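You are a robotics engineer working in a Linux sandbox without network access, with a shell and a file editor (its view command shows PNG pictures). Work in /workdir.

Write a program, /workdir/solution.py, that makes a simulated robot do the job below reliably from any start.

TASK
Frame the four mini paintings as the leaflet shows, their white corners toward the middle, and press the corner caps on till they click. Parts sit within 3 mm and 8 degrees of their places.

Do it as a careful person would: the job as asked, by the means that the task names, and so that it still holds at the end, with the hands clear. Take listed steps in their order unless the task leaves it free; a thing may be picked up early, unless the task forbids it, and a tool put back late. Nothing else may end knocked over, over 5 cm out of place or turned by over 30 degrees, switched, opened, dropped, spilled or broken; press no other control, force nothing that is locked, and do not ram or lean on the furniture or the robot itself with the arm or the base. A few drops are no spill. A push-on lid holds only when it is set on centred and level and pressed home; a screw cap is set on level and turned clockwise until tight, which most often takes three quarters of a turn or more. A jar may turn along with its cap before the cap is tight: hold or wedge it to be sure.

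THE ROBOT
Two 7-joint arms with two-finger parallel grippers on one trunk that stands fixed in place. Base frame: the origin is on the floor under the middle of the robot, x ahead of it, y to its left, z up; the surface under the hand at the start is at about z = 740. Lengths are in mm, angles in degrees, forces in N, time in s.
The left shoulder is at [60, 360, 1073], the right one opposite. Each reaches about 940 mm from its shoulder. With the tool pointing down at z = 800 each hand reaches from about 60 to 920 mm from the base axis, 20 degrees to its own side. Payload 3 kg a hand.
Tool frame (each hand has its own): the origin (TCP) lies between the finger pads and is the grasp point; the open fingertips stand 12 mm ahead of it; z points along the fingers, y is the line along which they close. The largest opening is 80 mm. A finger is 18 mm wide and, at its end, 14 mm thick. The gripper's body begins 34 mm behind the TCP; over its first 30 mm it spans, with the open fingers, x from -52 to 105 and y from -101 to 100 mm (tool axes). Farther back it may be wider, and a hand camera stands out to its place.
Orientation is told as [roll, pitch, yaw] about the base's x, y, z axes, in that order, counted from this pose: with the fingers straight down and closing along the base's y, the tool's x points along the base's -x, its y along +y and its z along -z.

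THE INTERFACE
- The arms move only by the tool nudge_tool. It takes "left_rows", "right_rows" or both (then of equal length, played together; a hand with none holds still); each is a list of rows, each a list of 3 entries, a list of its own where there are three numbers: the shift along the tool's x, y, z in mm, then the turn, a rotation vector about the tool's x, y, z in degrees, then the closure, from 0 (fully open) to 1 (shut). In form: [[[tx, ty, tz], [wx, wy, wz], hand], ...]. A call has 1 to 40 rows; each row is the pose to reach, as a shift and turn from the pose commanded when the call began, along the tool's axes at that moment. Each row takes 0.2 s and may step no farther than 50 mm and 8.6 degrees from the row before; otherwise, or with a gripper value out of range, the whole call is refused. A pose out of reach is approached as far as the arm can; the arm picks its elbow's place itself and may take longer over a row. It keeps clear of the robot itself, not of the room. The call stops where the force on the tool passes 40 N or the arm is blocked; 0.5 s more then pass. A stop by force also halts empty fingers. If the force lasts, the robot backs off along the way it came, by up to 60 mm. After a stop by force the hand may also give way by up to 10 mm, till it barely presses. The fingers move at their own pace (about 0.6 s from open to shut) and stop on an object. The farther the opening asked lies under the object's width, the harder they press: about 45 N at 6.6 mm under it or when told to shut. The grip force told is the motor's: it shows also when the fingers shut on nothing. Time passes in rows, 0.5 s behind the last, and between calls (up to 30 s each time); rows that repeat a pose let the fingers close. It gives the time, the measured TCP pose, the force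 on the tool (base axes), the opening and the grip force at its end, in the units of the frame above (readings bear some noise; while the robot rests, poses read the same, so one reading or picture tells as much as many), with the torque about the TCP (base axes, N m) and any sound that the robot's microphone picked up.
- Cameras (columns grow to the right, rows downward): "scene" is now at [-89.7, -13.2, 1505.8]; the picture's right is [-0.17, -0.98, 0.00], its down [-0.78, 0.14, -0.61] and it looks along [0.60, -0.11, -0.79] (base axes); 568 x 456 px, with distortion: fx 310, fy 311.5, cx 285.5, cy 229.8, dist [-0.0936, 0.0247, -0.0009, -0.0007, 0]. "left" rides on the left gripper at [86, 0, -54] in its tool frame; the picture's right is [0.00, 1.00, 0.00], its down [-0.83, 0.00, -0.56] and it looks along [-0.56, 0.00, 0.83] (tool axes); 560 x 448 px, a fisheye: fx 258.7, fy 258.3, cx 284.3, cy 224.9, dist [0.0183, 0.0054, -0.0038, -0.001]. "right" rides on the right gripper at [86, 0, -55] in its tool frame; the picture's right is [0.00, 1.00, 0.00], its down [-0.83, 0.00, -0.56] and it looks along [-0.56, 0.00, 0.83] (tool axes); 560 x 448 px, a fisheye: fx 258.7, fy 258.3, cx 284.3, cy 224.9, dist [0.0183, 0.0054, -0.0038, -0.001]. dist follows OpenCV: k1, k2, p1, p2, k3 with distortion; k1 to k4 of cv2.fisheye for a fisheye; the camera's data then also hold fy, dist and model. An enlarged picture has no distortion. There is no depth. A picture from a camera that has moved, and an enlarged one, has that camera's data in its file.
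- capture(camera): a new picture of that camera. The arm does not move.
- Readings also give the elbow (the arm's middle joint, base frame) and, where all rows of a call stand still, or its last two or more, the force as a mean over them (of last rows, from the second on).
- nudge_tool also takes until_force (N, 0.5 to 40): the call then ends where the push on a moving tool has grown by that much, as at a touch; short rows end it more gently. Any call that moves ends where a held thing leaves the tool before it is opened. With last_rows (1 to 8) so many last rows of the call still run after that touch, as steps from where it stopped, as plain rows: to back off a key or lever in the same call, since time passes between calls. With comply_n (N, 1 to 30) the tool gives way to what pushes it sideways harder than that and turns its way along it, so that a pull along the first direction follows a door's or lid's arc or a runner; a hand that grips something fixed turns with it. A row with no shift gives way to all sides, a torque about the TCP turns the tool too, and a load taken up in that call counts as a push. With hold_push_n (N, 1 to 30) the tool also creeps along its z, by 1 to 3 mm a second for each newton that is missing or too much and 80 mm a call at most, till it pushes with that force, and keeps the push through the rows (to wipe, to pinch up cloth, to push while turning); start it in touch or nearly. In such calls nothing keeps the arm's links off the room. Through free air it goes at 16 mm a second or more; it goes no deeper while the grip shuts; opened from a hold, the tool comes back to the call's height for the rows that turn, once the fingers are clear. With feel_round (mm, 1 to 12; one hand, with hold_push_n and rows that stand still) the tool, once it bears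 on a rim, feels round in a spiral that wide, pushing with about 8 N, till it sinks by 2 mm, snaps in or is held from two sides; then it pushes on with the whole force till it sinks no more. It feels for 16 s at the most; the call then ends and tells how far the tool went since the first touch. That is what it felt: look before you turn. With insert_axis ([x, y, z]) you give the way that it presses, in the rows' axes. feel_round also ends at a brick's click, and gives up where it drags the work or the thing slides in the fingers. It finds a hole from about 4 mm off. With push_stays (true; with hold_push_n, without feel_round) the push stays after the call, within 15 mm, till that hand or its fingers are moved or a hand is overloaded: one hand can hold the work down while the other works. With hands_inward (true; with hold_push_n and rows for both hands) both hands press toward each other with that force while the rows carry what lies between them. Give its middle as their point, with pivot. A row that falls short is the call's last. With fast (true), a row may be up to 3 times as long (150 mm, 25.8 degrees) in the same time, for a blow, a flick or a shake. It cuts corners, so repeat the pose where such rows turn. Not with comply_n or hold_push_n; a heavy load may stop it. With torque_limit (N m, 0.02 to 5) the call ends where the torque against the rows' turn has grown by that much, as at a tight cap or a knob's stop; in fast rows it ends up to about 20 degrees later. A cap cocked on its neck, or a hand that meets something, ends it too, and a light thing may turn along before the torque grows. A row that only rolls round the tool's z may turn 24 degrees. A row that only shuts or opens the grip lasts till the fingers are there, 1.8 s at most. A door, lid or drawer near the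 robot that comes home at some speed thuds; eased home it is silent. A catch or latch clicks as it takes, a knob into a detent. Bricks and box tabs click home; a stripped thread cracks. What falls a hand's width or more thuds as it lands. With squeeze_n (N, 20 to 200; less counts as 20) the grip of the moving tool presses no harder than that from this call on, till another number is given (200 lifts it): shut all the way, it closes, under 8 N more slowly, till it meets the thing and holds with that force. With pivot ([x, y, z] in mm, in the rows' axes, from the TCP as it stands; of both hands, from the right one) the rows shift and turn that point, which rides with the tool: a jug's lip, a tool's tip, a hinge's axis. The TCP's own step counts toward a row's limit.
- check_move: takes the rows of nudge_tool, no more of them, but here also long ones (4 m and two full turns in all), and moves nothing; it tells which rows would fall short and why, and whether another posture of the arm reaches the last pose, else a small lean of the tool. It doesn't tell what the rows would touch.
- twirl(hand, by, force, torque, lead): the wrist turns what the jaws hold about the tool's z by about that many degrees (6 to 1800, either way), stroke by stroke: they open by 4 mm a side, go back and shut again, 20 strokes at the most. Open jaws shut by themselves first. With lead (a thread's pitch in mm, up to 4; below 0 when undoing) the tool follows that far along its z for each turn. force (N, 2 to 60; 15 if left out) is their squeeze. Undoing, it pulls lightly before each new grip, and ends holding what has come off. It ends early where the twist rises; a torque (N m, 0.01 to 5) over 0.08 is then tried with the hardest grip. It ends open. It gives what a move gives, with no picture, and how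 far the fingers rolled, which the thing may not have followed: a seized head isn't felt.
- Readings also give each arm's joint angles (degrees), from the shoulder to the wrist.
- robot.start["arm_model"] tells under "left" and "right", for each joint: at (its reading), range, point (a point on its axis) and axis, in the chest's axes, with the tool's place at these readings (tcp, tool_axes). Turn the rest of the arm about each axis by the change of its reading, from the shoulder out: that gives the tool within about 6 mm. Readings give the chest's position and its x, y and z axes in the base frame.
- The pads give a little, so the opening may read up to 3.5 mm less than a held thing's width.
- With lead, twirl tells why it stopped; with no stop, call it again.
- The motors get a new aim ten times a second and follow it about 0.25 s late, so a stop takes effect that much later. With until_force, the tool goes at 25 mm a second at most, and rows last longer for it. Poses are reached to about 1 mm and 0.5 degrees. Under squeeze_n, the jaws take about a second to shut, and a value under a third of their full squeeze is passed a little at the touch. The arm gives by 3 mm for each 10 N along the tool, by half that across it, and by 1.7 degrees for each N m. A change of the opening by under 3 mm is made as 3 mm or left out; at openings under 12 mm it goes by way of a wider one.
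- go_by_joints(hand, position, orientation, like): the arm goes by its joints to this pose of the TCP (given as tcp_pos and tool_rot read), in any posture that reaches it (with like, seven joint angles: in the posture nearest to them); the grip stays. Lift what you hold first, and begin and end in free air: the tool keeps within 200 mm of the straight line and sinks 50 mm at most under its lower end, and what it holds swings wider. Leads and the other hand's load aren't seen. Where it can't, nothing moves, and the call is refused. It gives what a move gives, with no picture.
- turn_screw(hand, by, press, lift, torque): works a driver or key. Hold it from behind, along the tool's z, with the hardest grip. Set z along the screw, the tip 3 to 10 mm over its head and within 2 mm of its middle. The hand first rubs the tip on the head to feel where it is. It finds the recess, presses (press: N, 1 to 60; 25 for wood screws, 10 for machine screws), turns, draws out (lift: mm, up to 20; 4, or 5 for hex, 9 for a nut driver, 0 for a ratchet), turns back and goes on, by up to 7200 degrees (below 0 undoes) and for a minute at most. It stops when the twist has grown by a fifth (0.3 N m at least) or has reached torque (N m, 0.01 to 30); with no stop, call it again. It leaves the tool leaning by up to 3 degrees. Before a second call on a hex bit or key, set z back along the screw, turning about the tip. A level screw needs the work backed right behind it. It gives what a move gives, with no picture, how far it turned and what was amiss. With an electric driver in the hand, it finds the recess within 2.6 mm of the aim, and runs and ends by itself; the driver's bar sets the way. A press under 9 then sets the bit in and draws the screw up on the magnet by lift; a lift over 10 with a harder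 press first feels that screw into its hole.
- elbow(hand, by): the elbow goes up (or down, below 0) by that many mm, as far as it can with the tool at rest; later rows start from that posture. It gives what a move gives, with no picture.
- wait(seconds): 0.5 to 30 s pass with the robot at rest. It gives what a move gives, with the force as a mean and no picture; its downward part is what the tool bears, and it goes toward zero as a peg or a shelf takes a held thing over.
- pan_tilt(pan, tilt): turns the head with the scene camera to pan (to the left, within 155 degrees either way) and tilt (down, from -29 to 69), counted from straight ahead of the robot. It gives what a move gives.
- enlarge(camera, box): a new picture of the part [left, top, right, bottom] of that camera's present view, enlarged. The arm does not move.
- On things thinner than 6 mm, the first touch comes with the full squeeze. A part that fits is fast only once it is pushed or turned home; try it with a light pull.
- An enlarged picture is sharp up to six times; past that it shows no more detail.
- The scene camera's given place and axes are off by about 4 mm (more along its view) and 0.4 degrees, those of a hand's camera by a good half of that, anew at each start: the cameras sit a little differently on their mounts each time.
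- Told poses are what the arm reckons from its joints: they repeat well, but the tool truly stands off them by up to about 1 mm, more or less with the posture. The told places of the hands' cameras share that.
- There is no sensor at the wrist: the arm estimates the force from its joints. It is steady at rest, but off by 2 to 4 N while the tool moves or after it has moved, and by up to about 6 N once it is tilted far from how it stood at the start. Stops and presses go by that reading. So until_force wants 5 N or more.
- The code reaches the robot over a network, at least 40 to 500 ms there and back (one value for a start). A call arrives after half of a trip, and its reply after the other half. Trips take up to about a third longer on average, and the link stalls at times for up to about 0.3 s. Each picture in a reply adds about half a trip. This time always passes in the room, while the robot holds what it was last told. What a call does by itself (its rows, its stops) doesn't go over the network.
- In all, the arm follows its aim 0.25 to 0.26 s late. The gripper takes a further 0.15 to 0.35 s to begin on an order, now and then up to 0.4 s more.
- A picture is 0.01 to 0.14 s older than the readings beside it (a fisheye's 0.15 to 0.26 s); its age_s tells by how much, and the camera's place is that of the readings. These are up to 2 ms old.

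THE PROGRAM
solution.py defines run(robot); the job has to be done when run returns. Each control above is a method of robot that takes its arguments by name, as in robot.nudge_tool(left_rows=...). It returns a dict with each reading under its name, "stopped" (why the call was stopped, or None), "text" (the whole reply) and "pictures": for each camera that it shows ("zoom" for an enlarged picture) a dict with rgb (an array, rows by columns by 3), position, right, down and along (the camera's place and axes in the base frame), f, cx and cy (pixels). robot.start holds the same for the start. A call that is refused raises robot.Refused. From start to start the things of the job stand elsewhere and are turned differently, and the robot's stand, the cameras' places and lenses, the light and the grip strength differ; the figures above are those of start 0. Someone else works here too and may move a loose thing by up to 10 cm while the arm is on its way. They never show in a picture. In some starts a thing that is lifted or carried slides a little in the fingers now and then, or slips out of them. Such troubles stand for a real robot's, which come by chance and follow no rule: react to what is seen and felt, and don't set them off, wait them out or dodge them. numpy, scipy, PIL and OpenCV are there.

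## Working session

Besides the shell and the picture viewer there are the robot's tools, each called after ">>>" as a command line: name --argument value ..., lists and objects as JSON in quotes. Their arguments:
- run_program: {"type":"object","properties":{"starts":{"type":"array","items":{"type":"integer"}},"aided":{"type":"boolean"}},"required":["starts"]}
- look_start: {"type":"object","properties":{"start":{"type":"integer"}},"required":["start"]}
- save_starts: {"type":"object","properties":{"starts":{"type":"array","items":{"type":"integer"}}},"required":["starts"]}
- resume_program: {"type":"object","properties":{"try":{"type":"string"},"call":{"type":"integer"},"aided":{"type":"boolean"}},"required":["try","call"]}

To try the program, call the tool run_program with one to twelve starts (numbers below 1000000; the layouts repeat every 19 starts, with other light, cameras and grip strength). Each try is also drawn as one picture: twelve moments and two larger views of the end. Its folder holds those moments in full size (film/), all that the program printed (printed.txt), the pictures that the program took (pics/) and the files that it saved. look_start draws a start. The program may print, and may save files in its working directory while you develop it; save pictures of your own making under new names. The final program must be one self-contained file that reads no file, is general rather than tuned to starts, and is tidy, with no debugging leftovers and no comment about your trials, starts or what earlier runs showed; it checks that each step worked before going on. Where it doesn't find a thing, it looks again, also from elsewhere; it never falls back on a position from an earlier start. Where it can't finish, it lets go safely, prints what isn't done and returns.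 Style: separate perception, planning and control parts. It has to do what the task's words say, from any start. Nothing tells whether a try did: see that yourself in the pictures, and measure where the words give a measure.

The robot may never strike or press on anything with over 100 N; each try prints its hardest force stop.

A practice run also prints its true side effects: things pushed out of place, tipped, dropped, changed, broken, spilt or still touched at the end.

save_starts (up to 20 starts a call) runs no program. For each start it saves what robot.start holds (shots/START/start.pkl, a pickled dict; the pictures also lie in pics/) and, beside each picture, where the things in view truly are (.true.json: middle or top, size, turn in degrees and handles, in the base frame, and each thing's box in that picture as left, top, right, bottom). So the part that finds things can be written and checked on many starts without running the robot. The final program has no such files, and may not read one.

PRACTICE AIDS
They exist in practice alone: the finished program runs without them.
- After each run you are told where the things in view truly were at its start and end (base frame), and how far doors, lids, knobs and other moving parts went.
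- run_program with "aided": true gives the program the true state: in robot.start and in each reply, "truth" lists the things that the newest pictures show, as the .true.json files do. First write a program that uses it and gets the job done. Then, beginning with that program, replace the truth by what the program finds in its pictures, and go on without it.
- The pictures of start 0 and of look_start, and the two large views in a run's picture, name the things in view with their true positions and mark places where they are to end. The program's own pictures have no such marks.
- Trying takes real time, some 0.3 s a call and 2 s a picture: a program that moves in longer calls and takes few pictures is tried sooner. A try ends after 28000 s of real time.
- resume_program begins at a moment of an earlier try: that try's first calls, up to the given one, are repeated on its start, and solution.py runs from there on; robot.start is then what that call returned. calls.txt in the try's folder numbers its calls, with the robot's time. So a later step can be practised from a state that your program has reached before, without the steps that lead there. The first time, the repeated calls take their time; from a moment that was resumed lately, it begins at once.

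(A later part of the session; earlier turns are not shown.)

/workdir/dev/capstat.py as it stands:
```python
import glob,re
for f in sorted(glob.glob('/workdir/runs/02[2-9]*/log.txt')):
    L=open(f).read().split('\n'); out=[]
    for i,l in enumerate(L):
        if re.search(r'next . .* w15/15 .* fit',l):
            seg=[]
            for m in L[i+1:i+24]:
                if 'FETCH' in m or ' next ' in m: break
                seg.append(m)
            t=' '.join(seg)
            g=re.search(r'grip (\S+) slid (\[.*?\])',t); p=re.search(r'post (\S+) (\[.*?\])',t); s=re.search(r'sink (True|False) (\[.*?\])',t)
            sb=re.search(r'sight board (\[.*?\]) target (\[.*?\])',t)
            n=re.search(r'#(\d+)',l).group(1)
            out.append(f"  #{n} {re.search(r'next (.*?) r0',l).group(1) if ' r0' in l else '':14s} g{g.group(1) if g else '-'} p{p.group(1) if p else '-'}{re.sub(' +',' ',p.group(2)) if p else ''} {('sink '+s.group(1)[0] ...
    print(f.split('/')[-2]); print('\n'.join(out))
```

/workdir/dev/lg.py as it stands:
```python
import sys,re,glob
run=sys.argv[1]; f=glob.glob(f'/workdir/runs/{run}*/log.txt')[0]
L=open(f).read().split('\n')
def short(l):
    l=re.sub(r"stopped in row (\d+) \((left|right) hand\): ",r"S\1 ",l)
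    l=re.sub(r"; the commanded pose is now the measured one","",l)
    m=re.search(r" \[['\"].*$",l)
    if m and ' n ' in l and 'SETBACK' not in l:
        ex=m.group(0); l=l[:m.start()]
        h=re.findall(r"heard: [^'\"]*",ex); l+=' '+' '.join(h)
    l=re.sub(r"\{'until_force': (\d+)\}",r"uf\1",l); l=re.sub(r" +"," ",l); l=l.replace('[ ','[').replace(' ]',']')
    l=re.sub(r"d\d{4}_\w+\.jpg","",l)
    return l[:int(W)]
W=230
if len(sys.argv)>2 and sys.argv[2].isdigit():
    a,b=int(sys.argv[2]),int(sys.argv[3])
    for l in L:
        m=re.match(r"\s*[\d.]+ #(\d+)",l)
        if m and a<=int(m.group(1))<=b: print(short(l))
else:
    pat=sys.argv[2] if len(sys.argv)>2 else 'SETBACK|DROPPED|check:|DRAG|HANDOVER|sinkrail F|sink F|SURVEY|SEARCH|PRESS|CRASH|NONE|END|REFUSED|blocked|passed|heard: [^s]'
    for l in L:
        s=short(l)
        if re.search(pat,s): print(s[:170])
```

>>> run_program --starts '[140,141,142,143,144,145,146,147,148,149,150,151]'

```text
start 140: the program ran to its end; ended at 699 s after 483 calls; force stops 0; side effects: none; picture: runs/026_start140/film.png
truly, at the start (base frame, mm): spacer block middle [438.0, 210.0, 768.0], turned -87.0 degrees; teal mini painting middle [515.0, -170.0, 766.0], turned 90.0 degrees; spacer block middle [561.0, -314.0, 768.0], turned 11.0 degrees; pink mini painting middle [634.0, 231.0, 766.0], turned -83.0 degrees; spacer block middle [552.0, 242.0, 768.0], turned -1.0 degrees; blue mini painting middle [618.0, -164.0, 766.0], turned -94.0 degrees; spacer block middle [370.0, -170.0, 768.0], turned -85.0 degrees; gold mini painting middle [350.0, 113.0, 766.0], turned -166.0 degrees; long rail middle [485.0, 290.0, 770.0], turned 0.0 degrees; short rail middle [457.0, -239.0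, 770.0], turned 179.0 degrees; long rail middle [469.0, 378.0, 770.0], turned -174.0 degrees; short rail middle [422.0, -365.0, 749.0], turned 10.0 degrees; corner cap middle [386.0, -9.0, 765.0], turned 95.0 degrees; corner cap middle [359.0, 251.0, 765.0], turned -69.0 degrees; corner cap middle [417.0, -122.0, 765.0], turned 167.0 degrees; corner cap middle [314.0, -223.0, 747.0], turned 92.0 degrees
truly, at the end (base frame, mm): teal mini painting middle [534.0, 64.0, 783.0], turned -92.0 degrees; pink mini painting middle [535.0, -24.0, 783.0], turned -91.0 degrees; blue mini painting middle [467.0, -24.0, 783.0], turned -90.0 degrees; gold mini painting middle [468.0, 65.0, 783.0], turned -90.0 degrees; long rail middle [416.0, 20.0, 779.0], turned -90.0 degrees; short rail middle [501.0, -85.0, 779.0], turned 180.0 degrees; long rail middle [585.0, 19.0, 779.0], turned 90.0 degrees; short rail middle [501.0, 124.0, 779.0], turned -180.0 degrees; corner cap middle [585.0, -84.0, 798.0], turned 167.0 degrees; corner cap middle [585.0, 124.0, 798.0], turned 64.0 degrees; folded teal painting shirt middle [730.0, 665.0, 771.0], turned -89.0 degrees; red long-sleeved shirt middle [462.0, 674.0, 765.0], its own corners (two of the hem, then the upper outer ends) [[514.0, 590.0, 743.0], [469.0, 795.0, 742.0], [444.0, 719.0, 743.0], [484.0, 644.0, 748.0]], the middle of its top edge [383.0, 690.0, 747.0], 16% lying open; folded teal painting shirt middle [740.0, 669.0, 750.0], turned -91.0 degrees
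placed 16 setbacks 1 clock 699.0

start 141: the program ran to its end; ended at 829 s after 601 calls; force stops 2, the hardest at 40 N; side effects: none; picture: runs/026_start141/film.png
truly, at the start (base frame, mm): spacer block middle [360.0, 277.0, 768.0], turned 104.0 degrees; teal mini painting middle [465.0, -120.0, 766.0], turned 90.0 degrees; spacer block middle [388.0, -120.0, 768.0], turned -94.0 degrees; pink mini painting middle [557.0, 244.0, 766.0], turned 89.0 degrees; spacer block middle [280.0, 257.0, 768.0], turned 117.0 degrees; blue mini painting middle [550.0, -120.0, 766.0], turned -90.0 degrees; spacer block middle [320.0, -120.0, 768.0], turned -85.0 degrees; gold mini painting middle [465.0, 260.0, 766.0], turned -90.0 degrees; long rail middle [435.0, 340.0, 770.0], turned 0.0 degrees; short rail middle [418.0, -306.0, 749.0], turned -178.0 degrees; long rail middle [509.0, 447.0, 767.0], turned -40.0 degrees; short rail middle [440.0, -225.0, 770.0], turned -164.0 degrees; corner cap middle [603.0, 171.0, 747.0], turned 88.0 degrees; corner cap middle [319.0, 86.0, 765.0], turned -9.0 degrees; corner cap middle [307.0, 190.0, 765.0], turned 16.0 degrees; corner cap middle [290.0, -207.0, 765.0], turned 77.0 degrees
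truly, at the end (base frame, mm): teal mini painting middle [483.0, 114.0, 783.0], turned -91.0 degrees; pink mini painting middle [484.0, 26.0, 783.0], turned -90.0 degrees; blue mini painting middle [415.0, 25.0, 783.0], turned -90.0 degrees; spacer block middle [415.0, 26.0, 777.0], turned -90.0 degrees; gold mini painting middle [416.0, 113.0, 783.0], turned -90.0 degrees; long rail middle [365.0, 71.0, 779.0], turned -90.0 degrees; short rail middle [450.0, 175.0, 779.0], turned 0.0 degrees; long rail middle [535.0, 70.0, 779.0], turned -90.0 degrees; short rail middle [449.0, -35.0, 779.0], turned 180.0 degrees; corner cap middle [533.0, -34.0, 798.0], turned 123.0 degrees; corner cap middle [365.0, -34.0, 798.0], turned -14.0 degrees; corner cap middle [366.0, 174.0, 798.0], turned 0.0 degrees; corner cap middle [534.0, 174.0, 798.0], turned 107.0 degrees; folded teal painting shirt middle [680.0, 716.0, 771.0], turned -89.0 degrees; folded teal painting shirt middle [690.0, 720.0, 750.0], turned -91.0 degrees; red long-sleeved shirt middle [411.0, 724.0, 765.0], its own corners (two of the hem, then the upper outer ends) [[463.0, 640.0, 743.0], [418.0, 845.0, 742.0], [393.0, 769.0, 743.0], [434.0, 694.0, 748.0]], the middle of its top edge [333.0, 741.0, 747.0], 16% lying open
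placed 16 setbacks 3 clock 828.5

start 142: the program ran to its end; ended at 688 s after 508 calls; force stops 0; side effects: none; picture: runs/026_start142/film.png
truly, at the start (base frame, mm): spacer block middle [293.0, -27.0, 768.0], turned 15.0 degrees; teal mini painting middle [465.0, -120.0, 766.0], turned 90.0 degrees; spacer block middle [382.0, -313.0, 757.0], turned -11.0 degrees; pink mini painting middle [557.0, 275.0, 766.0], turned -134.0 degrees; spacer block middle [267.0, 303.0, 765.0], turned -50.0 degrees; blue mini painting middle [550.0, -120.0, 766.0], turned -90.0 degrees; spacer block middle [294.0, -205.0, 768.0], turned -167.0 degrees; gold mini painting middle [445.0, 245.0, 766.0], turned -93.0 degrees; long rail middle [435.0, 340.0, 770.0], turned 0.0 degrees; short rail middle [435.0, -200.0, 770.0], turned 0.0 degrees; long rail middle [435.0, 395.0, 770.0], turned 0.0 degrees; short rail middle [435.0, -255.0, 770.0], turned 0.0 degrees; corner cap middle [607.0, 125.0, 747.0], turned -100.0 degrees; corner cap middle [311.0, 188.0, 765.0], turned -83.0 degrees; corner cap middle [332.0, 45.0, 765.0], turned 139.0 degrees; corner cap middle [330.0, 280.0, 765.0], turned 4.0 degrees
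truly, at the end (base frame, mm): teal mini painting middle [486.0, 114.0, 783.0], turned -89.0 degrees; pink mini painting middle [484.0, 26.0, 783.0], turned -90.0 degrees; blue mini painting middle [418.0, 26.0, 783.0], turned -90.0 degrees; gold mini painting middle [418.0, 115.0, 783.0], turned -89.0 degrees; long rail middle [366.0, 71.0, 779.0], turned -90.0 degrees; short rail middle [451.0, -34.0, 779.0], turned 0.0 degrees; long rail middle [535.0, 70.0, 779.0], turned -90.0 degrees; short rail middle [451.0, 175.0, 779.0], turned 0.0 degrees; corner cap middle [535.0, -33.0, 798.0], turned -25.0 degrees; corner cap middle [367.0, 175.0, 798.0], turned -107.0 degrees; corner cap middle [367.0, -33.0, 798.0], turned 139.0 degrees; corner cap middle [535.0, 175.0, 798.0], turned -29.0 degrees; folded teal painting shirt middle [680.0, 715.0, 771.0], turned -89.0 degrees; folded teal painting shirt middle [690.0, 719.0, 750.0], turned -91.0 degrees; red long-sleeved shirt middle [412.0, 724.0, 765.0], its own corners (two of the hem, then the upper outer ends) [[464.0, 640.0, 743.0], [419.0, 845.0, 742.0], [394.0, 769.0, 743.0], [434.0, 694.0, 748.0]], the middle of its top edge [333.0, 740.0, 747.0], 16% lying open
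placed 16 setbacks 1 clock 687.7

start 143: the program ran to its end; ended at 825 s after 613 calls; force stops 0; side effects: none; picture: runs/026_start143/film.png
truly, at the start (base frame, mm): spacer block middle [297.0, 233.0, 756.0], turned 94.0 degrees; teal mini painting middle [447.0, -213.0, 766.0], turned -75.0 degrees; spacer block middle [410.0, -402.0, 762.0], turned -97.0 degrees; pink mini painting middle [627.0, 166.0, 766.0], turned 69.0 degrees; spacer block middle [368.0, 133.0, 768.0], turned -117.0 degrees; blue mini painting middle [600.0, -220.0, 766.0], turned -90.0 degrees; spacer block middle [340.0, -249.0, 768.0], turned -73.0 degrees; gold mini painting middle [463.0, 140.0, 766.0], turned 67.0 degrees; long rail middle [485.0, 240.0, 770.0], turned 0.0 degrees; short rail middle [485.0, -300.0, 770.0], turned 0.0 degrees; long rail middle [500.0, 356.0, 749.0], turned 176.0 degrees; short rail middle [574.0, -401.0, 767.0], turned -41.0 degrees; corner cap middle [352.0, -181.0, 765.0], turned 92.0 degrees; corner cap middle [334.0, -24.0, 765.0], turned 62.0 degrees; corner cap middle [317.0, 35.0, 747.0], turned -88.0 degrees; corner cap middle [374.0, -148.0, 765.0], turned 157.0 degrees
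truly, at the end (base frame, mm): teal mini painting middle [534.0, 15.0, 783.0], turned -90.0 degrees; pink mini painting middle [535.0, -72.0, 783.0], turned -91.0 degrees; blue mini painting middle [467.0, -74.0, 783.0], turned -90.0 degrees; spacer block middle [467.0, -74.0, 777.0], turned -90.0 degrees; gold mini painting middle [467.0, 16.0, 783.0], turned -88.0 degrees; long rail middle [416.0, -29.0, 779.0], turned -90.0 degrees; short rail middle [501.0, -134.0, 779.0], turned 0.0 degrees; long rail middle [585.0, -28.0, 779.0], turned 90.0 degrees; short rail middle [501.0, 75.0, 779.0], turned 0.0 degrees; corner cap middle [417.0, -133.0, 798.0], turned 92.0 degrees; corner cap middle [417.0, 75.0, 798.0], turned 66.0 degrees; corner cap middle [585.0, 75.0, 798.0], turned -13.0 degrees; corner cap middle [585.0, -133.0, 798.0], turned 126.0 degrees; folded teal painting shirt middle [730.0, 616.0, 771.0], turned -89.0 degrees; red long-sleeved shirt middle [462.0, 624.0, 765.0], its own corners (two of the hem, then the upper outer ends) [[513.0, 540.0, 743.0], [468.0, 745.0, 742.0], [443.0, 669.0, 743.0], [484.0, 594.0, 748.0]], the middle of its top edge [383.0, 641.0, 747.0], 16% lying open; folded teal painting shirt middle [740.0, 620.0, 750.0], turned -91.0 degrees
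placed 16 setbacks 2 clock 824.9

start 144: the program ran to its end; ended at 583 s after 474 calls; force stops 0; side effects: none; picture: runs/026_start144/film.png
truly, at the start (base frame, mm): spacer block middle [408.0, 438.0, 765.0], turned 134.0 degrees; teal mini painting middle [515.0, -120.0, 766.0], turned 90.0 degrees; spacer block middle [438.0, -120.0, 768.0], turned -94.0 degrees; pink mini painting middle [616.0, 245.0, 766.0], turned 108.0 degrees; spacer block middle [309.0, 173.0, 759.0], turned 84.0 degrees; blue mini painting middle [600.0, -120.0, 766.0], turned -90.0 degrees; spacer block middle [355.0, -201.0, 768.0], turned -101.0 degrees; gold mini painting middle [515.0, 260.0, 766.0], turned -90.0 degrees; long rail middle [485.0, 340.0, 770.0], turned 0.0 degrees; short rail middle [485.0, -200.0, 770.0], turned 0.0 degrees; long rail middle [560.0, 394.0, 770.0], turned 171.0 degrees; short rail middle [476.0, -310.0, 764.0], turned -153.0 degrees; corner cap middle [348.0, 370.0, 765.0], turned -89.0 degrees; corner cap middle [335.0, 73.0, 765.0], turned -66.0 degrees; corner cap middle [383.0, 113.0, 765.0], turned 52.0 degrees; corner cap middle [587.0, -64.0, 765.0], turned 92.0 degrees
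truly, at the end (base frame, mm): teal mini painting middle [534.0, 114.0, 783.0], turned -90.0 degrees; pink mini painting middle [534.0, 25.0, 783.0], turned -90.0 degrees; blue mini painting middle [465.0, 27.0, 783.0], turned -90.0 degrees; gold mini painting middle [466.0, 115.0, 783.0], turned -90.0 degrees; long rail middle [415.0, 70.0, 779.0], turned -90.0 degrees; short rail middle [500.0, -35.0, 779.0], turned 0.0 degrees; long rail middle [585.0, 69.0, 779.0], turned 90.0 degrees; short rail middle [500.0, 175.0, 779.0], turned 0.0 degrees; corner cap middle [584.0, 174.0, 798.0], turned -118.0 degrees; corner cap middle [416.0, -34.0, 798.0], turned -81.0 degrees; corner cap middle [416.0, 174.0, 798.0], turned 52.0 degrees; corner cap middle [584.0, -34.0, 798.0], turned 93.0 degrees; folded teal painting shirt middle [730.0, 715.0, 771.0], turned -89.0 degrees; red long-sleeved shirt middle [462.0, 724.0, 765.0], its own corners (two of the hem, then the upper outer ends) [[514.0, 640.0, 743.0], [469.0, 845.0, 742.0], [444.0, 769.0, 743.0], [484.0, 694.0, 748.0]], the middle of its top edge [383.0, 740.0, 747.0], 16% lying open; folded teal painting shirt middle [740.0, 719.0, 750.0], turned -91.0 degrees
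placed 16 setbacks 1 clock 582.8

start 145: the program ran to its end; ended at 664 s after 490 calls; force stops 0; side effects: none; picture: runs/026_start145/film.png
truly, at the start (base frame, mm): spacer block middle [388.0, 160.0, 768.0], turned -87.0 degrees; teal mini painting middle [465.0, -220.0, 766.0], turned 90.0 degrees; spacer block middle [388.0, -220.0, 768.0], turned -94.0 degrees; pink mini painting middle [550.0, 160.0, 766.0], turned 90.0 degrees; spacer block middle [266.0, 112.0, 764.0], turned -2.0 degrees; blue mini painting middle [550.0, -220.0, 766.0], turned -90.0 degrees; spacer block middle [320.0, -220.0, 768.0], turned -85.0 degrees; gold mini painting middle [465.0, 160.0, 766.0], turned -90.0 degrees; long rail middle [435.0, 240.0, 770.0], turned 0.0 degrees; short rail middle [435.0, -300.0, 770.0], turned 0.0 degrees; long rail middle [368.0, 285.0, 770.0], turned -175.0 degrees; short rail middle [435.0, -355.0, 770.0], turned 0.0 degrees; corner cap middle [284.0, 53.0, 765.0], turned -150.0 degrees; corner cap middle [268.0, 153.0, 747.0], turned -89.0 degrees; corner cap middle [325.0, 59.0, 765.0], turned 44.0 degrees; corner cap middle [316.0, -155.0, 765.0], turned 136.0 degrees
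truly, at the end (base frame, mm): teal mini painting middle [485.0, 14.0, 783.0], turned -89.0 degrees; pink mini painting middle [485.0, -74.0, 783.0], turned -90.0 degrees; blue mini painting middle [417.0, -74.0, 783.0], turned -90.0 degrees; gold mini painting middle [417.0, 14.0, 783.0], turned -90.0 degrees; long rail middle [535.0, -29.0, 779.0], turned -90.0 degrees; short rail middle [451.0, -134.0, 779.0], turned 0.0 degrees; long rail middle [366.0, -29.0, 779.0], turned -90.0 degrees; short rail middle [451.0, 75.0, 779.0], turned 0.0 degrees; corner cap middle [534.0, 75.0, 798.0], turned -163.0 degrees; corner cap middle [534.0, -133.0, 798.0], turned 36.0 degrees; corner cap middle [366.0, 75.0, 798.0], turned 27.0 degrees; corner cap middle [366.0, -133.0, 798.0], turned 164.0 degrees; folded teal painting shirt middle [680.0, 616.0, 771.0], turned -89.0 degrees; folded teal painting shirt middle [690.0, 620.0, 750.0], turned -91.0 degrees; red long-sleeved shirt middle [412.0, 624.0, 765.0], its own corners (two of the hem, then the upper outer ends) [[463.0, 540.0, 743.0], [418.0, 745.0, 742.0], [393.0, 669.0, 743.0], [434.0, 594.0, 748.0]], the middle of its top edge [333.0, 641.0, 747.0], 16% lying open
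placed 16 setbacks 1 clock 663.9

start 146: the program ran to its end; ended at 802 s after 519 calls; force stops 0; side effects: none; picture: runs/026_start146/film.png
truly, at the start (base frame, mm): spacer block middle [488.0, 310.0, 768.0], turned -87.0 degrees; teal mini painting middle [565.0, -70.0, 766.0], turned 90.0 degrees; spacer block middle [488.0, -70.0, 768.0], turned -94.0 degrees; pink mini painting middle [640.0, 291.0, 766.0], turned -90.0 degrees; spacer block middle [378.0, 135.0, 768.0], turned -159.0 degrees; blue mini painting middle [650.0, -70.0, 766.0], turned -90.0 degrees; spacer block middle [410.0, -90.0, 768.0], turned -157.0 degrees; gold mini painting middle [565.0, 310.0, 766.0], turned -90.0 degrees; long rail middle [472.0, 382.0, 770.0], turned 2.0 degrees; short rail middle [535.0, -150.0, 770.0], turned 0.0 degrees; long rail middle [535.0, 445.0, 770.0], turned 0.0 degrees; short rail middle [538.0, -269.0, 749.0], turned -5.0 degrees; corner cap middle [389.0, 438.0, 765.0], turned -101.0 degrees; corner cap middle [404.0, 83.0, 765.0], turned -73.0 degrees; corner cap middle [356.0, 300.0, 747.0], turned -130.0 degrees; corner cap middle [437.0, 30.0, 765.0], turned -86.0 degrees
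truly, at the end (base frame, mm): teal mini painting middle [584.0, 163.0, 783.0], turned -92.0 degrees; spacer block middle [584.0, 76.0, 777.0], turned -92.0 degrees; pink mini painting middle [584.0, 76.0, 783.0], turned -93.0 degrees; blue mini painting middle [515.0, 76.0, 783.0], turned -90.0 degrees; gold mini painting middle [517.0, 165.0, 783.0], turned -89.0 degrees; long rail middle [465.0, 119.0, 779.0], turned -90.0 degrees; short rail middle [549.0, 15.0, 779.0], turned 0.0 degrees; long rail middle [635.0, 120.0, 779.0], turned -90.0 degrees; short rail middle [551.0, 224.0, 779.0], turned 180.0 degrees; corner cap middle [634.0, 223.0, 798.0], turned -100.0 degrees; corner cap middle [466.0, 16.0, 798.0], turned -72.0 degrees; corner cap middle [634.0, 15.0, 798.0], turned -132.0 degrees; corner cap middle [466.0, 224.0, 798.0], turned -86.0 degrees; red long-sleeved shirt middle [512.0, 774.0, 765.0], its own corners (two of the hem, then the upper outer ends) [[564.0, 690.0, 743.0], [519.0, 895.0, 742.0], [494.0, 819.0, 743.0], [534.0, 744.0, 748.0]], the middle of its top edge [433.0, 790.0, 747.0], 16% lying open; folded teal painting shirt middle [780.0, 765.0, 771.0], turned -89.0 degrees; folded teal painting shirt middle [790.0, 769.0, 750.0], turned -91.0 degrees
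placed 16 setbacks 0 clock 801.5

start 147: the program ran to its end; ended at 1014 s after 646 calls; force stops 0; side effects: none; picture: runs/026_start147/film.png
truly, at the start (base frame, mm): spacer block middle [378.0, 314.0, 768.0], turned 59.0 degrees; teal mini painting middle [351.0, -258.0, 760.0], turned -167.0 degrees; spacer block middle [373.0, -73.0, 768.0], turned 91.0 degrees; pink mini painting middle [550.0, 310.0, 766.0], turned 90.0 degrees; spacer block middle [281.0, 253.0, 768.0], turned 149.0 degrees; blue mini painting middle [550.0, -70.0, 766.0], turned -90.0 degrees; spacer block middle [298.0, -146.0, 768.0], turned 141.0 degrees; gold mini painting middle [465.0, 310.0, 766.0], turned -90.0 degrees; long rail middle [435.0, 390.0, 770.0], turned 0.0 degrees; short rail middle [435.0, -150.0, 770.0], turned 0.0 degrees; long rail middle [435.0, 445.0, 770.0], turned 0.0 degrees; short rail middle [510.0, -250.0, 767.0], turned -146.0 degrees; corner cap middle [278.0, 322.0, 765.0], turned -8.0 degrees; corner cap middle [614.0, 144.0, 747.0], turned 67.0 degrees; corner cap middle [256.0, -79.0, 747.0], turned -86.0 degrees; corner cap middle [255.0, 111.0, 747.0], turned -10.0 degrees
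truly, at the end (base frame, mm): teal mini painting middle [483.0, 165.0, 783.0], turned -91.0 degrees; pink mini painting middle [484.0, 77.0, 783.0], turned -90.0 degrees; blue mini painting middle [416.0, 77.0, 783.0], turned -88.0 degrees; gold mini painting middle [417.0, 164.0, 783.0], turned -88.0 degrees; long rail middle [365.0, 120.0, 779.0], turned -90.0 degrees; short rail middle [449.0, 16.0, 779.0], turned 0.0 degrees; long rail middle [535.0, 120.0, 779.0], turned -90.0 degrees; short rail middle [450.0, 225.0, 779.0], turned 0.0 degrees; corner cap middle [366.0, 224.0, 798.0], turned -23.0 degrees; corner cap middle [534.0, 17.0, 798.0], turned 175.0 degrees; corner cap middle [534.0, 225.0, 798.0], turned -80.0 degrees; corner cap middle [366.0, 16.0, 798.0], turned 172.0 degrees; folded teal painting shirt middle [680.0, 765.0, 771.0], turned -89.0 degrees; folded teal painting shirt middle [690.0, 769.0, 750.0], turned -91.0 degrees; red long-sleeved shirt middle [412.0, 774.0, 765.0], its own corners (two of the hem, then the upper outer ends) [[464.0, 690.0, 743.0], [419.0, 895.0, 742.0], [394.0, 819.0, 743.0], [434.0, 744.0, 748.0]], the middle of its top edge [333.0, 790.0, 747.0], 16% lying open
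placed 16 setbacks 1 clock 1014.0

start 148: the program ran to its end; ended at 943 s after 710 calls; force stops 0; side effects: none; picture: runs/026_start148/film.png
truly, at the start (base frame, mm): spacer block middle [419.0, 340.0, 768.0], turned -97.0 degrees; teal mini painting middle [515.0, -70.0, 766.0], turned 90.0 degrees; spacer block middle [436.0, -99.0, 768.0], turned -109.0 degrees; pink mini painting middle [587.0, 286.0, 766.0], turned 24.0 degrees; spacer block middle [299.0, 372.0, 756.0], turned -98.0 degrees; blue mini painting middle [587.0, -139.0, 766.0], turned 79.0 degrees; spacer block middle [341.0, -106.0, 768.0], turned -114.0 degrees; gold mini painting middle [498.0, 300.0, 766.0], turned -88.0 degrees; long rail middle [485.0, 390.0, 770.0], turned 0.0 degrees; short rail middle [468.0, -238.0, 770.0], turned 179.0 degrees; long rail middle [527.0, 487.0, 768.0], turned -23.0 degrees; short rail middle [485.0, -205.0, 770.0], turned 0.0 degrees; corner cap middle [352.0, 72.0, 765.0], turned 176.0 degrees; corner cap middle [343.0, -11.0, 765.0], turned -59.0 degrees; corner cap middle [373.0, 158.0, 765.0], turned 48.0 degrees; corner cap middle [387.0, -29.0, 765.0], turned 84.0 degrees
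truly, at the end (base frame, mm): teal mini painting middle [534.0, 164.0, 783.0], turned -91.0 degrees; spacer block middle [534.0, 77.0, 777.0], turned -90.0 degrees; pink mini painting middle [533.0, 77.0, 783.0], turned -90.0 degrees; blue mini painting middle [465.0, 76.0, 783.0], turned -90.0 degrees; gold mini painting middle [466.0, 163.0, 783.0], turned -90.0 degrees; long rail middle [416.0, 121.0, 779.0], turned -90.0 degrees; short rail middle [500.0, 16.0, 779.0], turned 180.0 degrees; long rail middle [585.0, 120.0, 779.0], turned -90.0 degrees; short rail middle [501.0, 225.0, 779.0], turned 0.0 degrees; corner cap middle [416.0, 17.0, 798.0], turned 173.0 degrees; corner cap middle [585.0, 224.0, 798.0], turned -71.0 degrees; corner cap middle [417.0, 225.0, 798.0], turned 48.0 degrees; corner cap middle [584.0, 16.0, 798.0], turned 55.0 degrees; folded teal painting shirt middle [730.0, 766.0, 771.0], turned -89.0 degrees; red long-sleeved shirt middle [461.0, 774.0, 765.0], its own corners (two of the hem, then the upper outer ends) [[513.0, 690.0, 743.0], [468.0, 895.0, 742.0], [443.0, 819.0, 743.0], [484.0, 744.0, 748.0]], the middle of its top edge [383.0, 791.0, 747.0], 16% lying open; folded teal painting shirt middle [740.0, 770.0, 750.0], turned -91.0 degrees
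placed 16 setbacks 11 clock 942.6

start 149: the program ran to its end; ended at 731 s after 509 calls; force stops 0; side effects: none; picture: runs/026_start149/film.png
truly, at the start (base frame, mm): spacer block middle [494.0, 176.0, 768.0], turned -61.0 degrees; teal mini painting middle [565.0, -170.0, 766.0], turned 90.0 degrees; spacer block middle [488.0, -170.0, 768.0], turned -94.0 degrees; pink mini painting middle [650.0, 210.0, 766.0], turned 90.0 degrees; spacer block middle [381.0, 205.0, 768.0], turned 50.0 degrees; blue mini painting middle [650.0, -170.0, 766.0], turned -90.0 degrees; spacer block middle [420.0, -170.0, 768.0], turned -85.0 degrees; gold mini painting middle [565.0, 210.0, 766.0], turned -90.0 degrees; long rail middle [535.0, 290.0, 770.0], turned 0.0 degrees; short rail middle [535.0, -250.0, 770.0], turned 0.0 degrees; long rail middle [552.0, 364.0, 770.0], turned -158.0 degrees; short rail middle [558.0, -372.0, 749.0], turned 1.0 degrees; corner cap middle [400.0, 274.0, 765.0], turned 163.0 degrees; corner cap middle [407.0, -54.0, 765.0], turned 87.0 degrees; corner cap middle [355.0, 11.0, 747.0], turned 101.0 degrees; corner cap middle [365.0, -59.0, 747.0], turned 143.0 degrees
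truly, at the end (base frame, mm): teal mini painting middle [585.0, 64.0, 783.0], turned -88.0 degrees; pink mini painting middle [585.0, -25.0, 783.0], turned -91.0 degrees; blue mini painting middle [516.0, -24.0, 783.0], turned -89.0 degrees; gold mini painting middle [517.0, 65.0, 783.0], turned -89.0 degrees; long rail middle [466.0, 20.0, 779.0], turned -90.0 degrees; short rail middle [551.0, -84.0, 779.0], turned 0.0 degrees; long rail middle [635.0, 20.0, 779.0], turned 90.0 degrees; short rail middle [551.0, 125.0, 779.0], turned -180.0 degrees; corner cap middle [466.0, 124.0, 798.0], turned 133.0 degrees; corner cap middle [466.0, -84.0, 798.0], turned 103.0 degrees; corner cap middle [634.0, 124.0, 798.0], turned -139.0 degrees; corner cap middle [634.0, -84.0, 798.0], turned 143.0 degrees; red long-sleeved shirt middle [512.0, 674.0, 765.0], its own corners (two of the hem, then the upper outer ends) [[564.0, 590.0, 743.0], [519.0, 795.0, 742.0], [494.0, 719.0, 743.0], [534.0, 644.0, 748.0]], the middle of its top edge [433.0, 690.0, 747.0], 16% lying open; folded teal painting shirt middle [780.0, 665.0, 771.0], turned -89.0 degrees; folded teal painting shirt middle [790.0, 669.0, 750.0], turned -91.0 degrees
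placed 16 setbacks 1 clock 730.5

start 150: the program ran to its end; ended at 698 s after 504 calls; force stops 0; side effects: none; picture: runs/026_start150/film.png
truly, at the start (base frame, mm): spacer block middle [378.0, 289.0, 768.0], turned -96.0 degrees; teal mini painting middle [429.0, -121.0, 766.0], turned 141.0 degrees; spacer block middle [309.0, -122.0, 768.0], turned -27.0 degrees; pink mini painting middle [568.0, 271.0, 766.0], turned -53.0 degrees; spacer block middle [307.0, 33.0, 768.0], turned 5.0 degrees; blue mini painting middle [550.0, -120.0, 766.0], turned -90.0 degrees; spacer block middle [303.0, -231.0, 768.0], turned -63.0 degrees; gold mini painting middle [465.0, 260.0, 766.0], turned -90.0 degrees; long rail middle [435.0, 340.0, 770.0], turned 0.0 degrees; short rail middle [519.0, -203.0, 770.0], turned -3.0 degrees; long rail middle [535.0, 397.0, 770.0], turned -10.0 degrees; short rail middle [530.0, -271.0, 770.0], turned -2.0 degrees; corner cap middle [281.0, 236.0, 765.0], turned 57.0 degrees; corner cap middle [605.0, 111.0, 747.0], turned 95.0 degrees; corner cap middle [325.0, 203.0, 765.0], turned -85.0 degrees; corner cap middle [326.0, -52.0, 765.0], turned 109.0 degrees
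truly, at the end (base frame, mm): teal mini painting middle [485.0, 113.0, 783.0], turned -89.0 degrees; pink mini painting middle [485.0, 27.0, 783.0], turned -90.0 degrees; blue mini painting middle [416.0, 27.0, 783.0], turned -88.0 degrees; gold mini painting middle [417.0, 115.0, 783.0], turned -88.0 degrees; long rail middle [365.0, 70.0, 779.0], turned -90.0 degrees; short rail middle [449.0, -34.0, 779.0], turned 0.0 degrees; long rail middle [535.0, 69.0, 779.0], turned -90.0 degrees; short rail middle [451.0, 175.0, 779.0], turned 0.0 degrees; corner cap middle [534.0, -34.0, 798.0], turned 42.0 degrees; corner cap middle [366.0, 175.0, 798.0], turned 96.0 degrees; corner cap middle [534.0, 174.0, 798.0], turned -83.0 degrees; corner cap middle [366.0, -33.0, 798.0], turned 112.0 degrees; folded teal painting shirt middle [680.0, 716.0, 771.0], turned -89.0 degrees; folded teal painting shirt middle [690.0, 720.0, 750.0], turned -91.0 degrees; red long-sleeved shirt middle [411.0, 724.0, 765.0], its own corners (two of the hem, then the upper outer ends) [[463.0, 640.0, 743.0], [418.0, 845.0, 742.0], [393.0, 769.0, 743.0], [434.0, 694.0, 748.0]], the middle of its top edge [333.0, 741.0, 747.0], 16% lying open
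placed 16 setbacks 1 clock 697.5

start 151: the program ran to its end; ended at 987 s after 732 calls; force stops 0; side effects: none; picture: runs/026_start151/film.png
truly, at the start (base frame, mm): spacer block middle [515.0, 248.0, 763.0], turned 111.0 degrees; teal mini painting middle [715.0, -220.0, 766.0], turned 90.0 degrees; spacer block middle [623.0, -203.0, 768.0], turned -81.0 degrees; pink mini painting middle [814.0, 135.0, 766.0], turned 149.0 degrees; spacer block middle [541.0, 100.0, 768.0], turned 29.0 degrees; blue mini painting middle [800.0, -220.0, 766.0], turned -90.0 degrees; spacer block middle [548.0, -240.0, 768.0], turned 61.0 degrees; gold mini painting middle [699.0, 182.0, 766.0], turned 89.0 degrees; long rail middle [685.0, 240.0, 770.0], turned 0.0 degrees; short rail middle [685.0, -300.0, 770.0], turned 0.0 degrees; long rail middle [766.0, 303.0, 770.0], turned -165.0 degrees; short rail middle [700.0, -386.0, 770.0], turned -166.0 degrees; corner cap middle [518.0, -67.0, 747.0], turned 82.0 degrees; corner cap middle [518.0, -108.0, 747.0], turned 99.0 degrees; corner cap middle [538.0, 195.0, 765.0], turned 105.0 degrees; corner cap middle [578.0, 169.0, 765.0], turned -89.0 degrees
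truly, at the end (base frame, mm): spacer block middle [735.0, 14.0, 777.0], turned -88.0 degrees; teal mini painting middle [735.0, 14.0, 783.0], turned -88.0 degrees; pink mini painting middle [735.0, -73.0, 783.0], turned -93.0 degrees; blue mini painting middle [667.0, -74.0, 783.0], turned -90.0 degrees; gold mini painting middle [667.0, 15.0, 783.0], turned -89.0 degrees; long rail middle [616.0, -30.0, 779.0], turned 90.0 degrees; short rail middle [701.0, -134.0, 779.0], turned 0.0 degrees; long rail middle [785.0, -30.0, 779.0], turned 90.0 degrees; short rail middle [700.0, 75.0, 779.0], turned -180.0 degrees; corner cap middle [617.0, -134.0, 798.0], turned 157.0 degrees; corner cap middle [785.0, -134.0, 798.0], turned -67.0 degrees; corner cap middle [784.0, 74.0, 798.0], turned 90.0 degrees; corner cap middle [616.0, 74.0, 798.0], turned -88.0 degrees; red long-sleeved shirt middle [662.0, 624.0, 765.0], its own corners (two of the hem, then the upper outer ends) [[714.0, 540.0, 743.0], [669.0, 745.0, 742.0], [644.0, 669.0, 743.0], [684.0, 594.0, 748.0]], the middle of its top edge [583.0, 640.0, 747.0], 16% lying open
placed 16 setbacks 16 clock 986.9
```

```bash
cd /workdir; for s in $(seq 140 151); do echo "== $s snaps $(grep -c 'heard: .*snap' runs/026_start$s/log.txt)"; python3 dev/lg.py 026_start$s | grep -v " 0.0 #0 SURVEY" | cut -c1-140; done
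```

```text
== 140 snaps 4
 468.3 #333 HANDOVER
 649.2 #448 SETBACK the part has slipped ['set_down', 'travel', 'follow_route', 'go', 'check_load']
 650.9 #449 SEARCH NEAR
 685.9 #476 PRESS HOME
 699.0 #483 END cpu 128 maxrss 236
== 141 snaps 4
 451.9 #348 DRAG
 458.8 #353 r n 15 to [417.1 -334.2 770.2] err [0.5 26.1 -0.3] 0.1 F [-0.8, 2.0, -0.2] gap 0.0 q [6 16 1 160 -3 4 -81] {'hold_push_n': 6} S6
 463.1 #361 DRAG
 469.7 #365 r n 15 to [417.7 -333.7 770.] err [-0. 17. 0.1] 0.0 F [0.9, 0.3, -0.1] gap 0.0 q [4 16 2 160 -5 4 -81] {'hold_push_n': 6} S9 the
 482.0 #371 SEARCH NEAR
 494.6 #378 SETBACK the part is not where it was ['advance', 'fetch', 'inspect']
 501.8 #386 DRAG
 520.8 #397 SEARCH NEAR
 541.3 #407 SETBACK the part is not where it was ['advance', 'fetch', 'inspect']
 554.8 #415 DRAG
 570.8 #424 SEARCH NEAR
 590.9 #434 SETBACK the part is not where it was ['advance', 'fetch', 'inspect']
 615.9 #448 HANDOVER
 828.5 #601 END cpu 193 maxrss 231
== 142 snaps 4
 431.1 #306 SETBACK the part has slipped ['fit_in', 'travel', 'follow_route', 'go', 'check_load']
 432.8 #307 SEARCH NEAR
 687.7 #508 END cpu 134 maxrss 237
== 143 snaps 4
 286.4 #227 SETBACK the part has slipped ['fetch', 'take', 'rise', 'go', 'check_load']
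 289.3 #229 SEARCH NEAR
 447.0 #326 HANDOVER
 691.7 #526 SETBACK the part has slipped ['fit_in', 'travel', 'follow_route', 'go', 'check_load']
 693.3 #527 SEARCH NEAR
 824.9 #613 END cpu 161 maxrss 233
== 144 snaps 4
 230.9 #183 SEARCH NEAR
 230.9 #184 SETBACK the part is not where it was ['advance', 'fetch', 'inspect']
 582.8 #474 END cpu 128 maxrss 234
== 145 snaps 4
 353.5 #266 SEARCH NEAR
 378.1 #276 SETBACK the part is not where it was ['advance', 'fetch', 'inspect']
 663.9 #490 END cpu 142 maxrss 233
== 146 snaps 4
 497.5 #331 HANDOVER
 801.5 #519 END cpu 143 maxrss 235
== 147 snaps 4
 366.9 #246 sink False [-1.9 -1.5 4.3]
 732.3 #483 PRESS HOME
 742.8 #489 SETBACK the part does not sit on its place ['advance', 'deliver', 'fit_in', 'confirm']
1014.0 #646 END cpu 175 maxrss 237
== 148 snaps 4
 93.4 #56 sink False [3.7 -1.2 14.2]
 116.3 #65 sink False [-0.8 -3.2 13.6]
 141.3 #76 sink False [3.9 -1. 13.2]
 150.8 #82 SURVEY (250,)
 298.4 #188 SEARCH NEAR
 298.4 #189 SETBACK the part is not where it was ['advance', 'fetch', 'inspect']
 328.9 #204 SEARCH NEAR
 328.9 #205 SETBACK the part is not where it was ['advance', 'fetch', 'inspect']
 343.1 #215 SEARCH NEAR
 367.7 #227 SETBACK the part is not where it was ['advance', 'fetch', 'inspect']
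 664.0 #460 SETBACK the jaws did not get the part ['advance', 'fetch', 'take']
 681.9 #474 SETBACK the jaws did not get the part ['advance', 'fetch', 'take']
 691.3 #486 SETBACK the jaws did not get the part ['advance', 'fetch', 'take']
 706.8 #498 SETBACK the jaws did not get the part ['advance', 'fetch', 'take']
 717.0 #511 SETBACK the jaws did not get the part ['advance', 'fetch', 'take']
 727.3 #523 SETBACK the jaws did not get the part ['advance', 'fetch', 'take']
 743.6 #536 SETBACK the jaws did not get the part ['advance', 'fetch', 'take']
 795.1 #584 SEARCH NEAR
 795.1 #585 SETBACK the part is not where it was ['advance', 'fetch', 'inspect']
 942.6 #710 END cpu 247 maxrss 255
== 149 snaps 4
 79.6 #50 SETBACK the part has slipped ['fit_in', 'travel', 'follow_route', 'go', 'check_load']
 81.2 #51 SEARCH NEAR
 478.6 #344 HANDOVER
 730.5 #509 END cpu 144 maxrss 234
== 150 snaps 4
 96.9 #56 SEARCH NEAR
 96.9 #57 SETBACK the part is not where it was ['advance', 'fetch', 'inspect']
 446.3 #329 sinkrail False [0.5 -1.5 6.9]
 697.5 #504 END cpu 138 maxrss 235
== 151 snaps 4
 90.3 #67 SEARCH NEAR
 90.3 #68 SETBACK the part is not where it was ['advance', 'fetch', 'inspect']
 149.5 #122 SETBACK the jaws did not get the part ['advance', 'fetch', 'take']
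 255.9 #203 SEARCH NEAR
 255.9 #204 SETBACK the part is not where it was ['advance', 'fetch', 'inspect']
 263.7 #214 SEARCH NEAR
 263.7 #215 SETBACK the part is not where it was ['advance', 'fetch', 'inspect']
 271.6 #225 SEARCH NEAR
 292.6 #235 SETBACK the part is not where it was ['advance', 'fetch', 'inspect']
 306.5 #245 SEARCH NEAR
 306.5 #246 SETBACK the part is not where it was ['advance', 'fetch', 'inspect']
 314.4 #256 SEARCH NEAR
 314.4 #257 SETBACK the part is not where it was ['advance', 'fetch', 'inspect']
 366.7 #303 PRESS HOME
 389.7 #318 SEARCH NEAR
 408.5 #328 SETBACK the part is not where it was ['advance', 'fetch', 'inspect']
 423.2 #334 SEARCH NEAR
 442.2 #344 SETBACK the part is not where it was ['advance', 'fetch', 'inspect']
 455.9 #350 SEARCH NEAR
 474.1 #360 SETBACK the part is not where it was ['advance', 'fetch', 'inspect']
 490.8 #367 SEARCH NEAR
 511.4 #377 SETBACK the part is not where it was ['advance', 'fetch', 'inspect']
 522.6 #383 SEARCH NEAR
 543.3 #393 SETBACK the part is not where it was ['advance', 'fetch', 'inspect']
 554.8 #399 SEARCH NEAR
 573.0 #409 SETBACK the part is not where it was ['advance', 'fetch', 'inspect']
 699.1 #502 SEARCH NEAR
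 699.1 #503 SETBACK the part is not where it was ['advance', 'fetch', 'inspect']
 794.0 #592 first NONE
 794.0 #592 SETBACK no good hold ['assemble', 'advance', 'fetch']
 889.7 #656 first NONE
 889.7 #656 SETBACK no good hold ['assemble', 'advance', 'fetch']
 893.9 #658 first NONE
 923.0 #683 first NONE
 986.9 #732 END cpu 256 maxrss 231
```

```bash
cd /workdir
sed -i "s/02\[2-9\]/026/" dev/capstat.py; python3 dev/capstat.py
```

```text
026_start140
  #376 l c0.3 p-10    g0.52 p0.67[-0.1 0.2 0. ] sink T[0.6 0.2 0. ]     snap
  #397 l c0.3 p5      g0.80 p0.80[ 0.2 -0.3 0. ] sink T[0.2 0.4 2.6]     snap
  #419 r c0.2 p-0     g0.63 p0.78[-0.1 0.1 -0. ] sink T[-0. 0.4 1.9]     snap
  #461 l c0.5 p0      g0.70 p0.78[1.2 0.5 0. ] sink T[-0.5 -0.3 2.2]  uf30 HOME  snap
026_start141
  #497 r c0.1 p0      g0.72 p0.75[-0.1 -0. 0. ] sink T[3.8 0.5 3.5] FEEL    snap
  #522 r c0.2 p-0     g0.80 p0.78[-0.2 0.1 -0. ]      NOSNAP
  #526 r c0.1 p-0     g0.84 p0.78[-0.1 0.1 0. ] sink T[ 0.5 -0.3 1.8]     snap
  #566 r c0.4 p5      g0.69 p0.86[-0.1 1. 0. ] sink T[0.2 0.5 1. ]     snap
  #588 l c0.6 p0      g0.68 p0.74[ 0.3 -0. -0. ] sink T[ 0.5 -0.6 1.4]     snap
026_start142
  #422 r c0.9 p5      g0.73 p0.82[ 0.2 -0.1 -0. ] sink T[-0.4 0.1 0.9] FEEL    snap
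  #447 r c0.2 p0      g0.57 p0.74[0.6 0.4 0. ] sink T[-0. 0.1 2. ]     snap
  #471 r c0.1 p-0     g0.54 p0.77[ 0. 0.2 -0. ] sink T[0.4 0.4 0.9]     snap
  #495 r c0.4 p0      g0.73 p0.80[0.9 0.5 0. ] sink T[-1.2 -0.1 2.5] FEEL    snap
026_start143
  #437 r c0.2 p-0     g0.47 p0.78[2.6 0.5 0. ] sink T[-1. -0. 2.3] FEEL    snap
  #461 r c0.9 p5      g0.77 p0.84[ 0.1 -0. 0. ] sink T[0.4 0. 1.4]     snap
  #483 r c0.3 p10     g0.63 p0.78[2.1 0.4 0. ] sink T[-0.3 -0.3 2.5]     snap
  #524 r c0.3 p5      g- p-     SETBACK NOSNAP
  #599 r c0.2 p-0     g0.73 p0.86[0.1 3.4 0. ] sink T[-0.1 0.5 0. ] FEEL    snap
026_start144
  #391 r c0.2 p5      g0.74 p0.78[-0.2 0.2 -0. ] sink T[ 0.8 -0.1 2.8]     snap
  #415 r c0.2 p0      g0.77 p0.78[-0.1 0.1 0. ] sink T[ 0.1 -0. 1. ]     snap
  #438 r c0.1 p-5     g0.61 p0.83[-0.2 2.9 0. ] sink T[ 0.1 -0.6 2.1]     snap
  #462 r c0.4 p0      g0.65 p0.85[-0.1 3.5 -0. ] sink T[ 0.2 2.4 -1.8] FEEL    snap
026_start145
  #383 r c0.1 p-0     g0.53 p0.80[ 0.1 0.4 -0. ] sink T[ 0.1 -0.2 0.4]     snap
  #407 r c0.3 p0      g0.63 p0.80[0.6 0.4 0. ] sink T[-0.3 0.3 2. ]     snap
  #433 l c0.2 p-0     g0.72 p0.70[-0. -0.1 0. ] sink T[-0.2 -0.3 1.5]     snap
  #477 r c0.4 p-0     g0.65 p0.87[-0.1 2.7 -0. ] sink T[0. 0.2 1.6]     snap
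026_start146
  #379 l c0.1 p-0     g0.72 p0.74[-0.1 0.1 0. ] sink T[ 0.5 -0. 1. ] FEEL    snap
  #403 l c0.5 p5      g0.74 p0.67[-0.2 0.1 0. ] sink T[ 0.9 -0.3 1.8] FEEL    snap
  #426 l c1.1 p-5     g0.67 p0.74[-0.1 0.2 0. ] sink T[1.2 1.1 2.9]     snap
  #505 r c0.4 p0      g0.58 p0.85[0.1 5.1 0. ] sink T[-1. -1.6 2.7] FEEL    snap
026_start147
  #441 r c0.3 p0      g0.54 p0.71[-0.1 0.1 -0. ] sink T[ 0.6 -0.3 2.1]     snap
  #467 r c0.2 p-0     g0.73 p0.80[ 3.1 0.6 -0. ] sink T[ 7.8 -2.4 4.4] FEEL uf30 HOME  NOSNAP
  #543 r c0.1 p-0     g0.69 p0.84[0. 2.9 0. ] sink T[-0.1 -0.8 2.3] FEEL    snap
  #605 l c0.5 p-0     g0.72 p0.80[ 1.1 0.3 -0. ] sink T[-0.1 -0.5 2.3]     snap
  #632 r c0.2 p0      g0.67 p0.78[-0.1 0. 0. ] sink T[2.1 0.2 2.8] FEEL    snap
026_start148
  #629 r c0.1 p0      g0.50 p0.82[ 0.1 0.2 -0. ] sink T[0.8 0.3 0.8]     snap
  #651 r c0.2 p0      g0.57 p0.80[0. 0.1 0. ] sink T[-0.3 0.1 2. ] FEEL    snap
  #674 r c0.3 p0      g0.72 p0.78[ 0.2 -0. 0. ] sink T[-0.3 -0. 2.2]     snap
  #698 r c0.7 p0      g0.72 p0.79[0.6 0.1 0. ] sink T[-0.3 0.1 1.9]     snap
026_start149
  #388 l c0.4 p5      g0.60 p0.78[-0.1 0.2 0. ] sink T[ 0.1 -0.2 1.8]     snap
  #411 l c0.2 p0      g0.48 p0.77[0.1 0. 0. ] sink T[ 0.1 -0.3 0.9]     snap
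  #435 l c0.4 p0      g0.73 p0.77[0.3 0.1 0. ] sink T[-0. -0.3 2.4]     snap
  #496 r c0.5 p0      g0.76 p0.80[0. 0.1 0. ] sink T[ 0.2 -0. 2.1]     snap
026_start150
  #418 r c0.1 p0      g0.52 p0.78[0.1 0.4 0. ] sink T[0.3 0.6 1.3]     snap
  #442 r c0.3 p0      g0.73 p0.82[ 1.8 0.4 -0. ] sink T[-1.3 -0.2 3.1] FEEL    snap
  #467 r c0.1 p0      g0.48 p0.78[2.4 0.6 0. ] sink T[-1.4 -0.2 3.6] FEEL    snap
  #492 r c0.5 p0      g0.56 p0.75[-0.3 0.1 -0. ] sink T[ 0.9 -0.2 2.5]     snap
026_start151
  #574 r c0.2 p-5     g0.44 p0.73[0. 0.3 0. ] sink T[ 1.9 -0.1 -1.6] FEEL    snap
  #623 r c0.3 p0      g0.48 p0.75[ 0.2 0. -0. ] sink T[ 2.3 -0. -1.8] FEEL    snap
  #672 r c0.4 p0      g0.69 p0.74[0.4 0.2 0. ] sink T[-0.1 0.1 1.9]     snap
  #718 l c0.5 p-0     g0.58 p0.75[ 0.1 -0.6 0. ] sink T[0. 0.3 2.2]     snap
```

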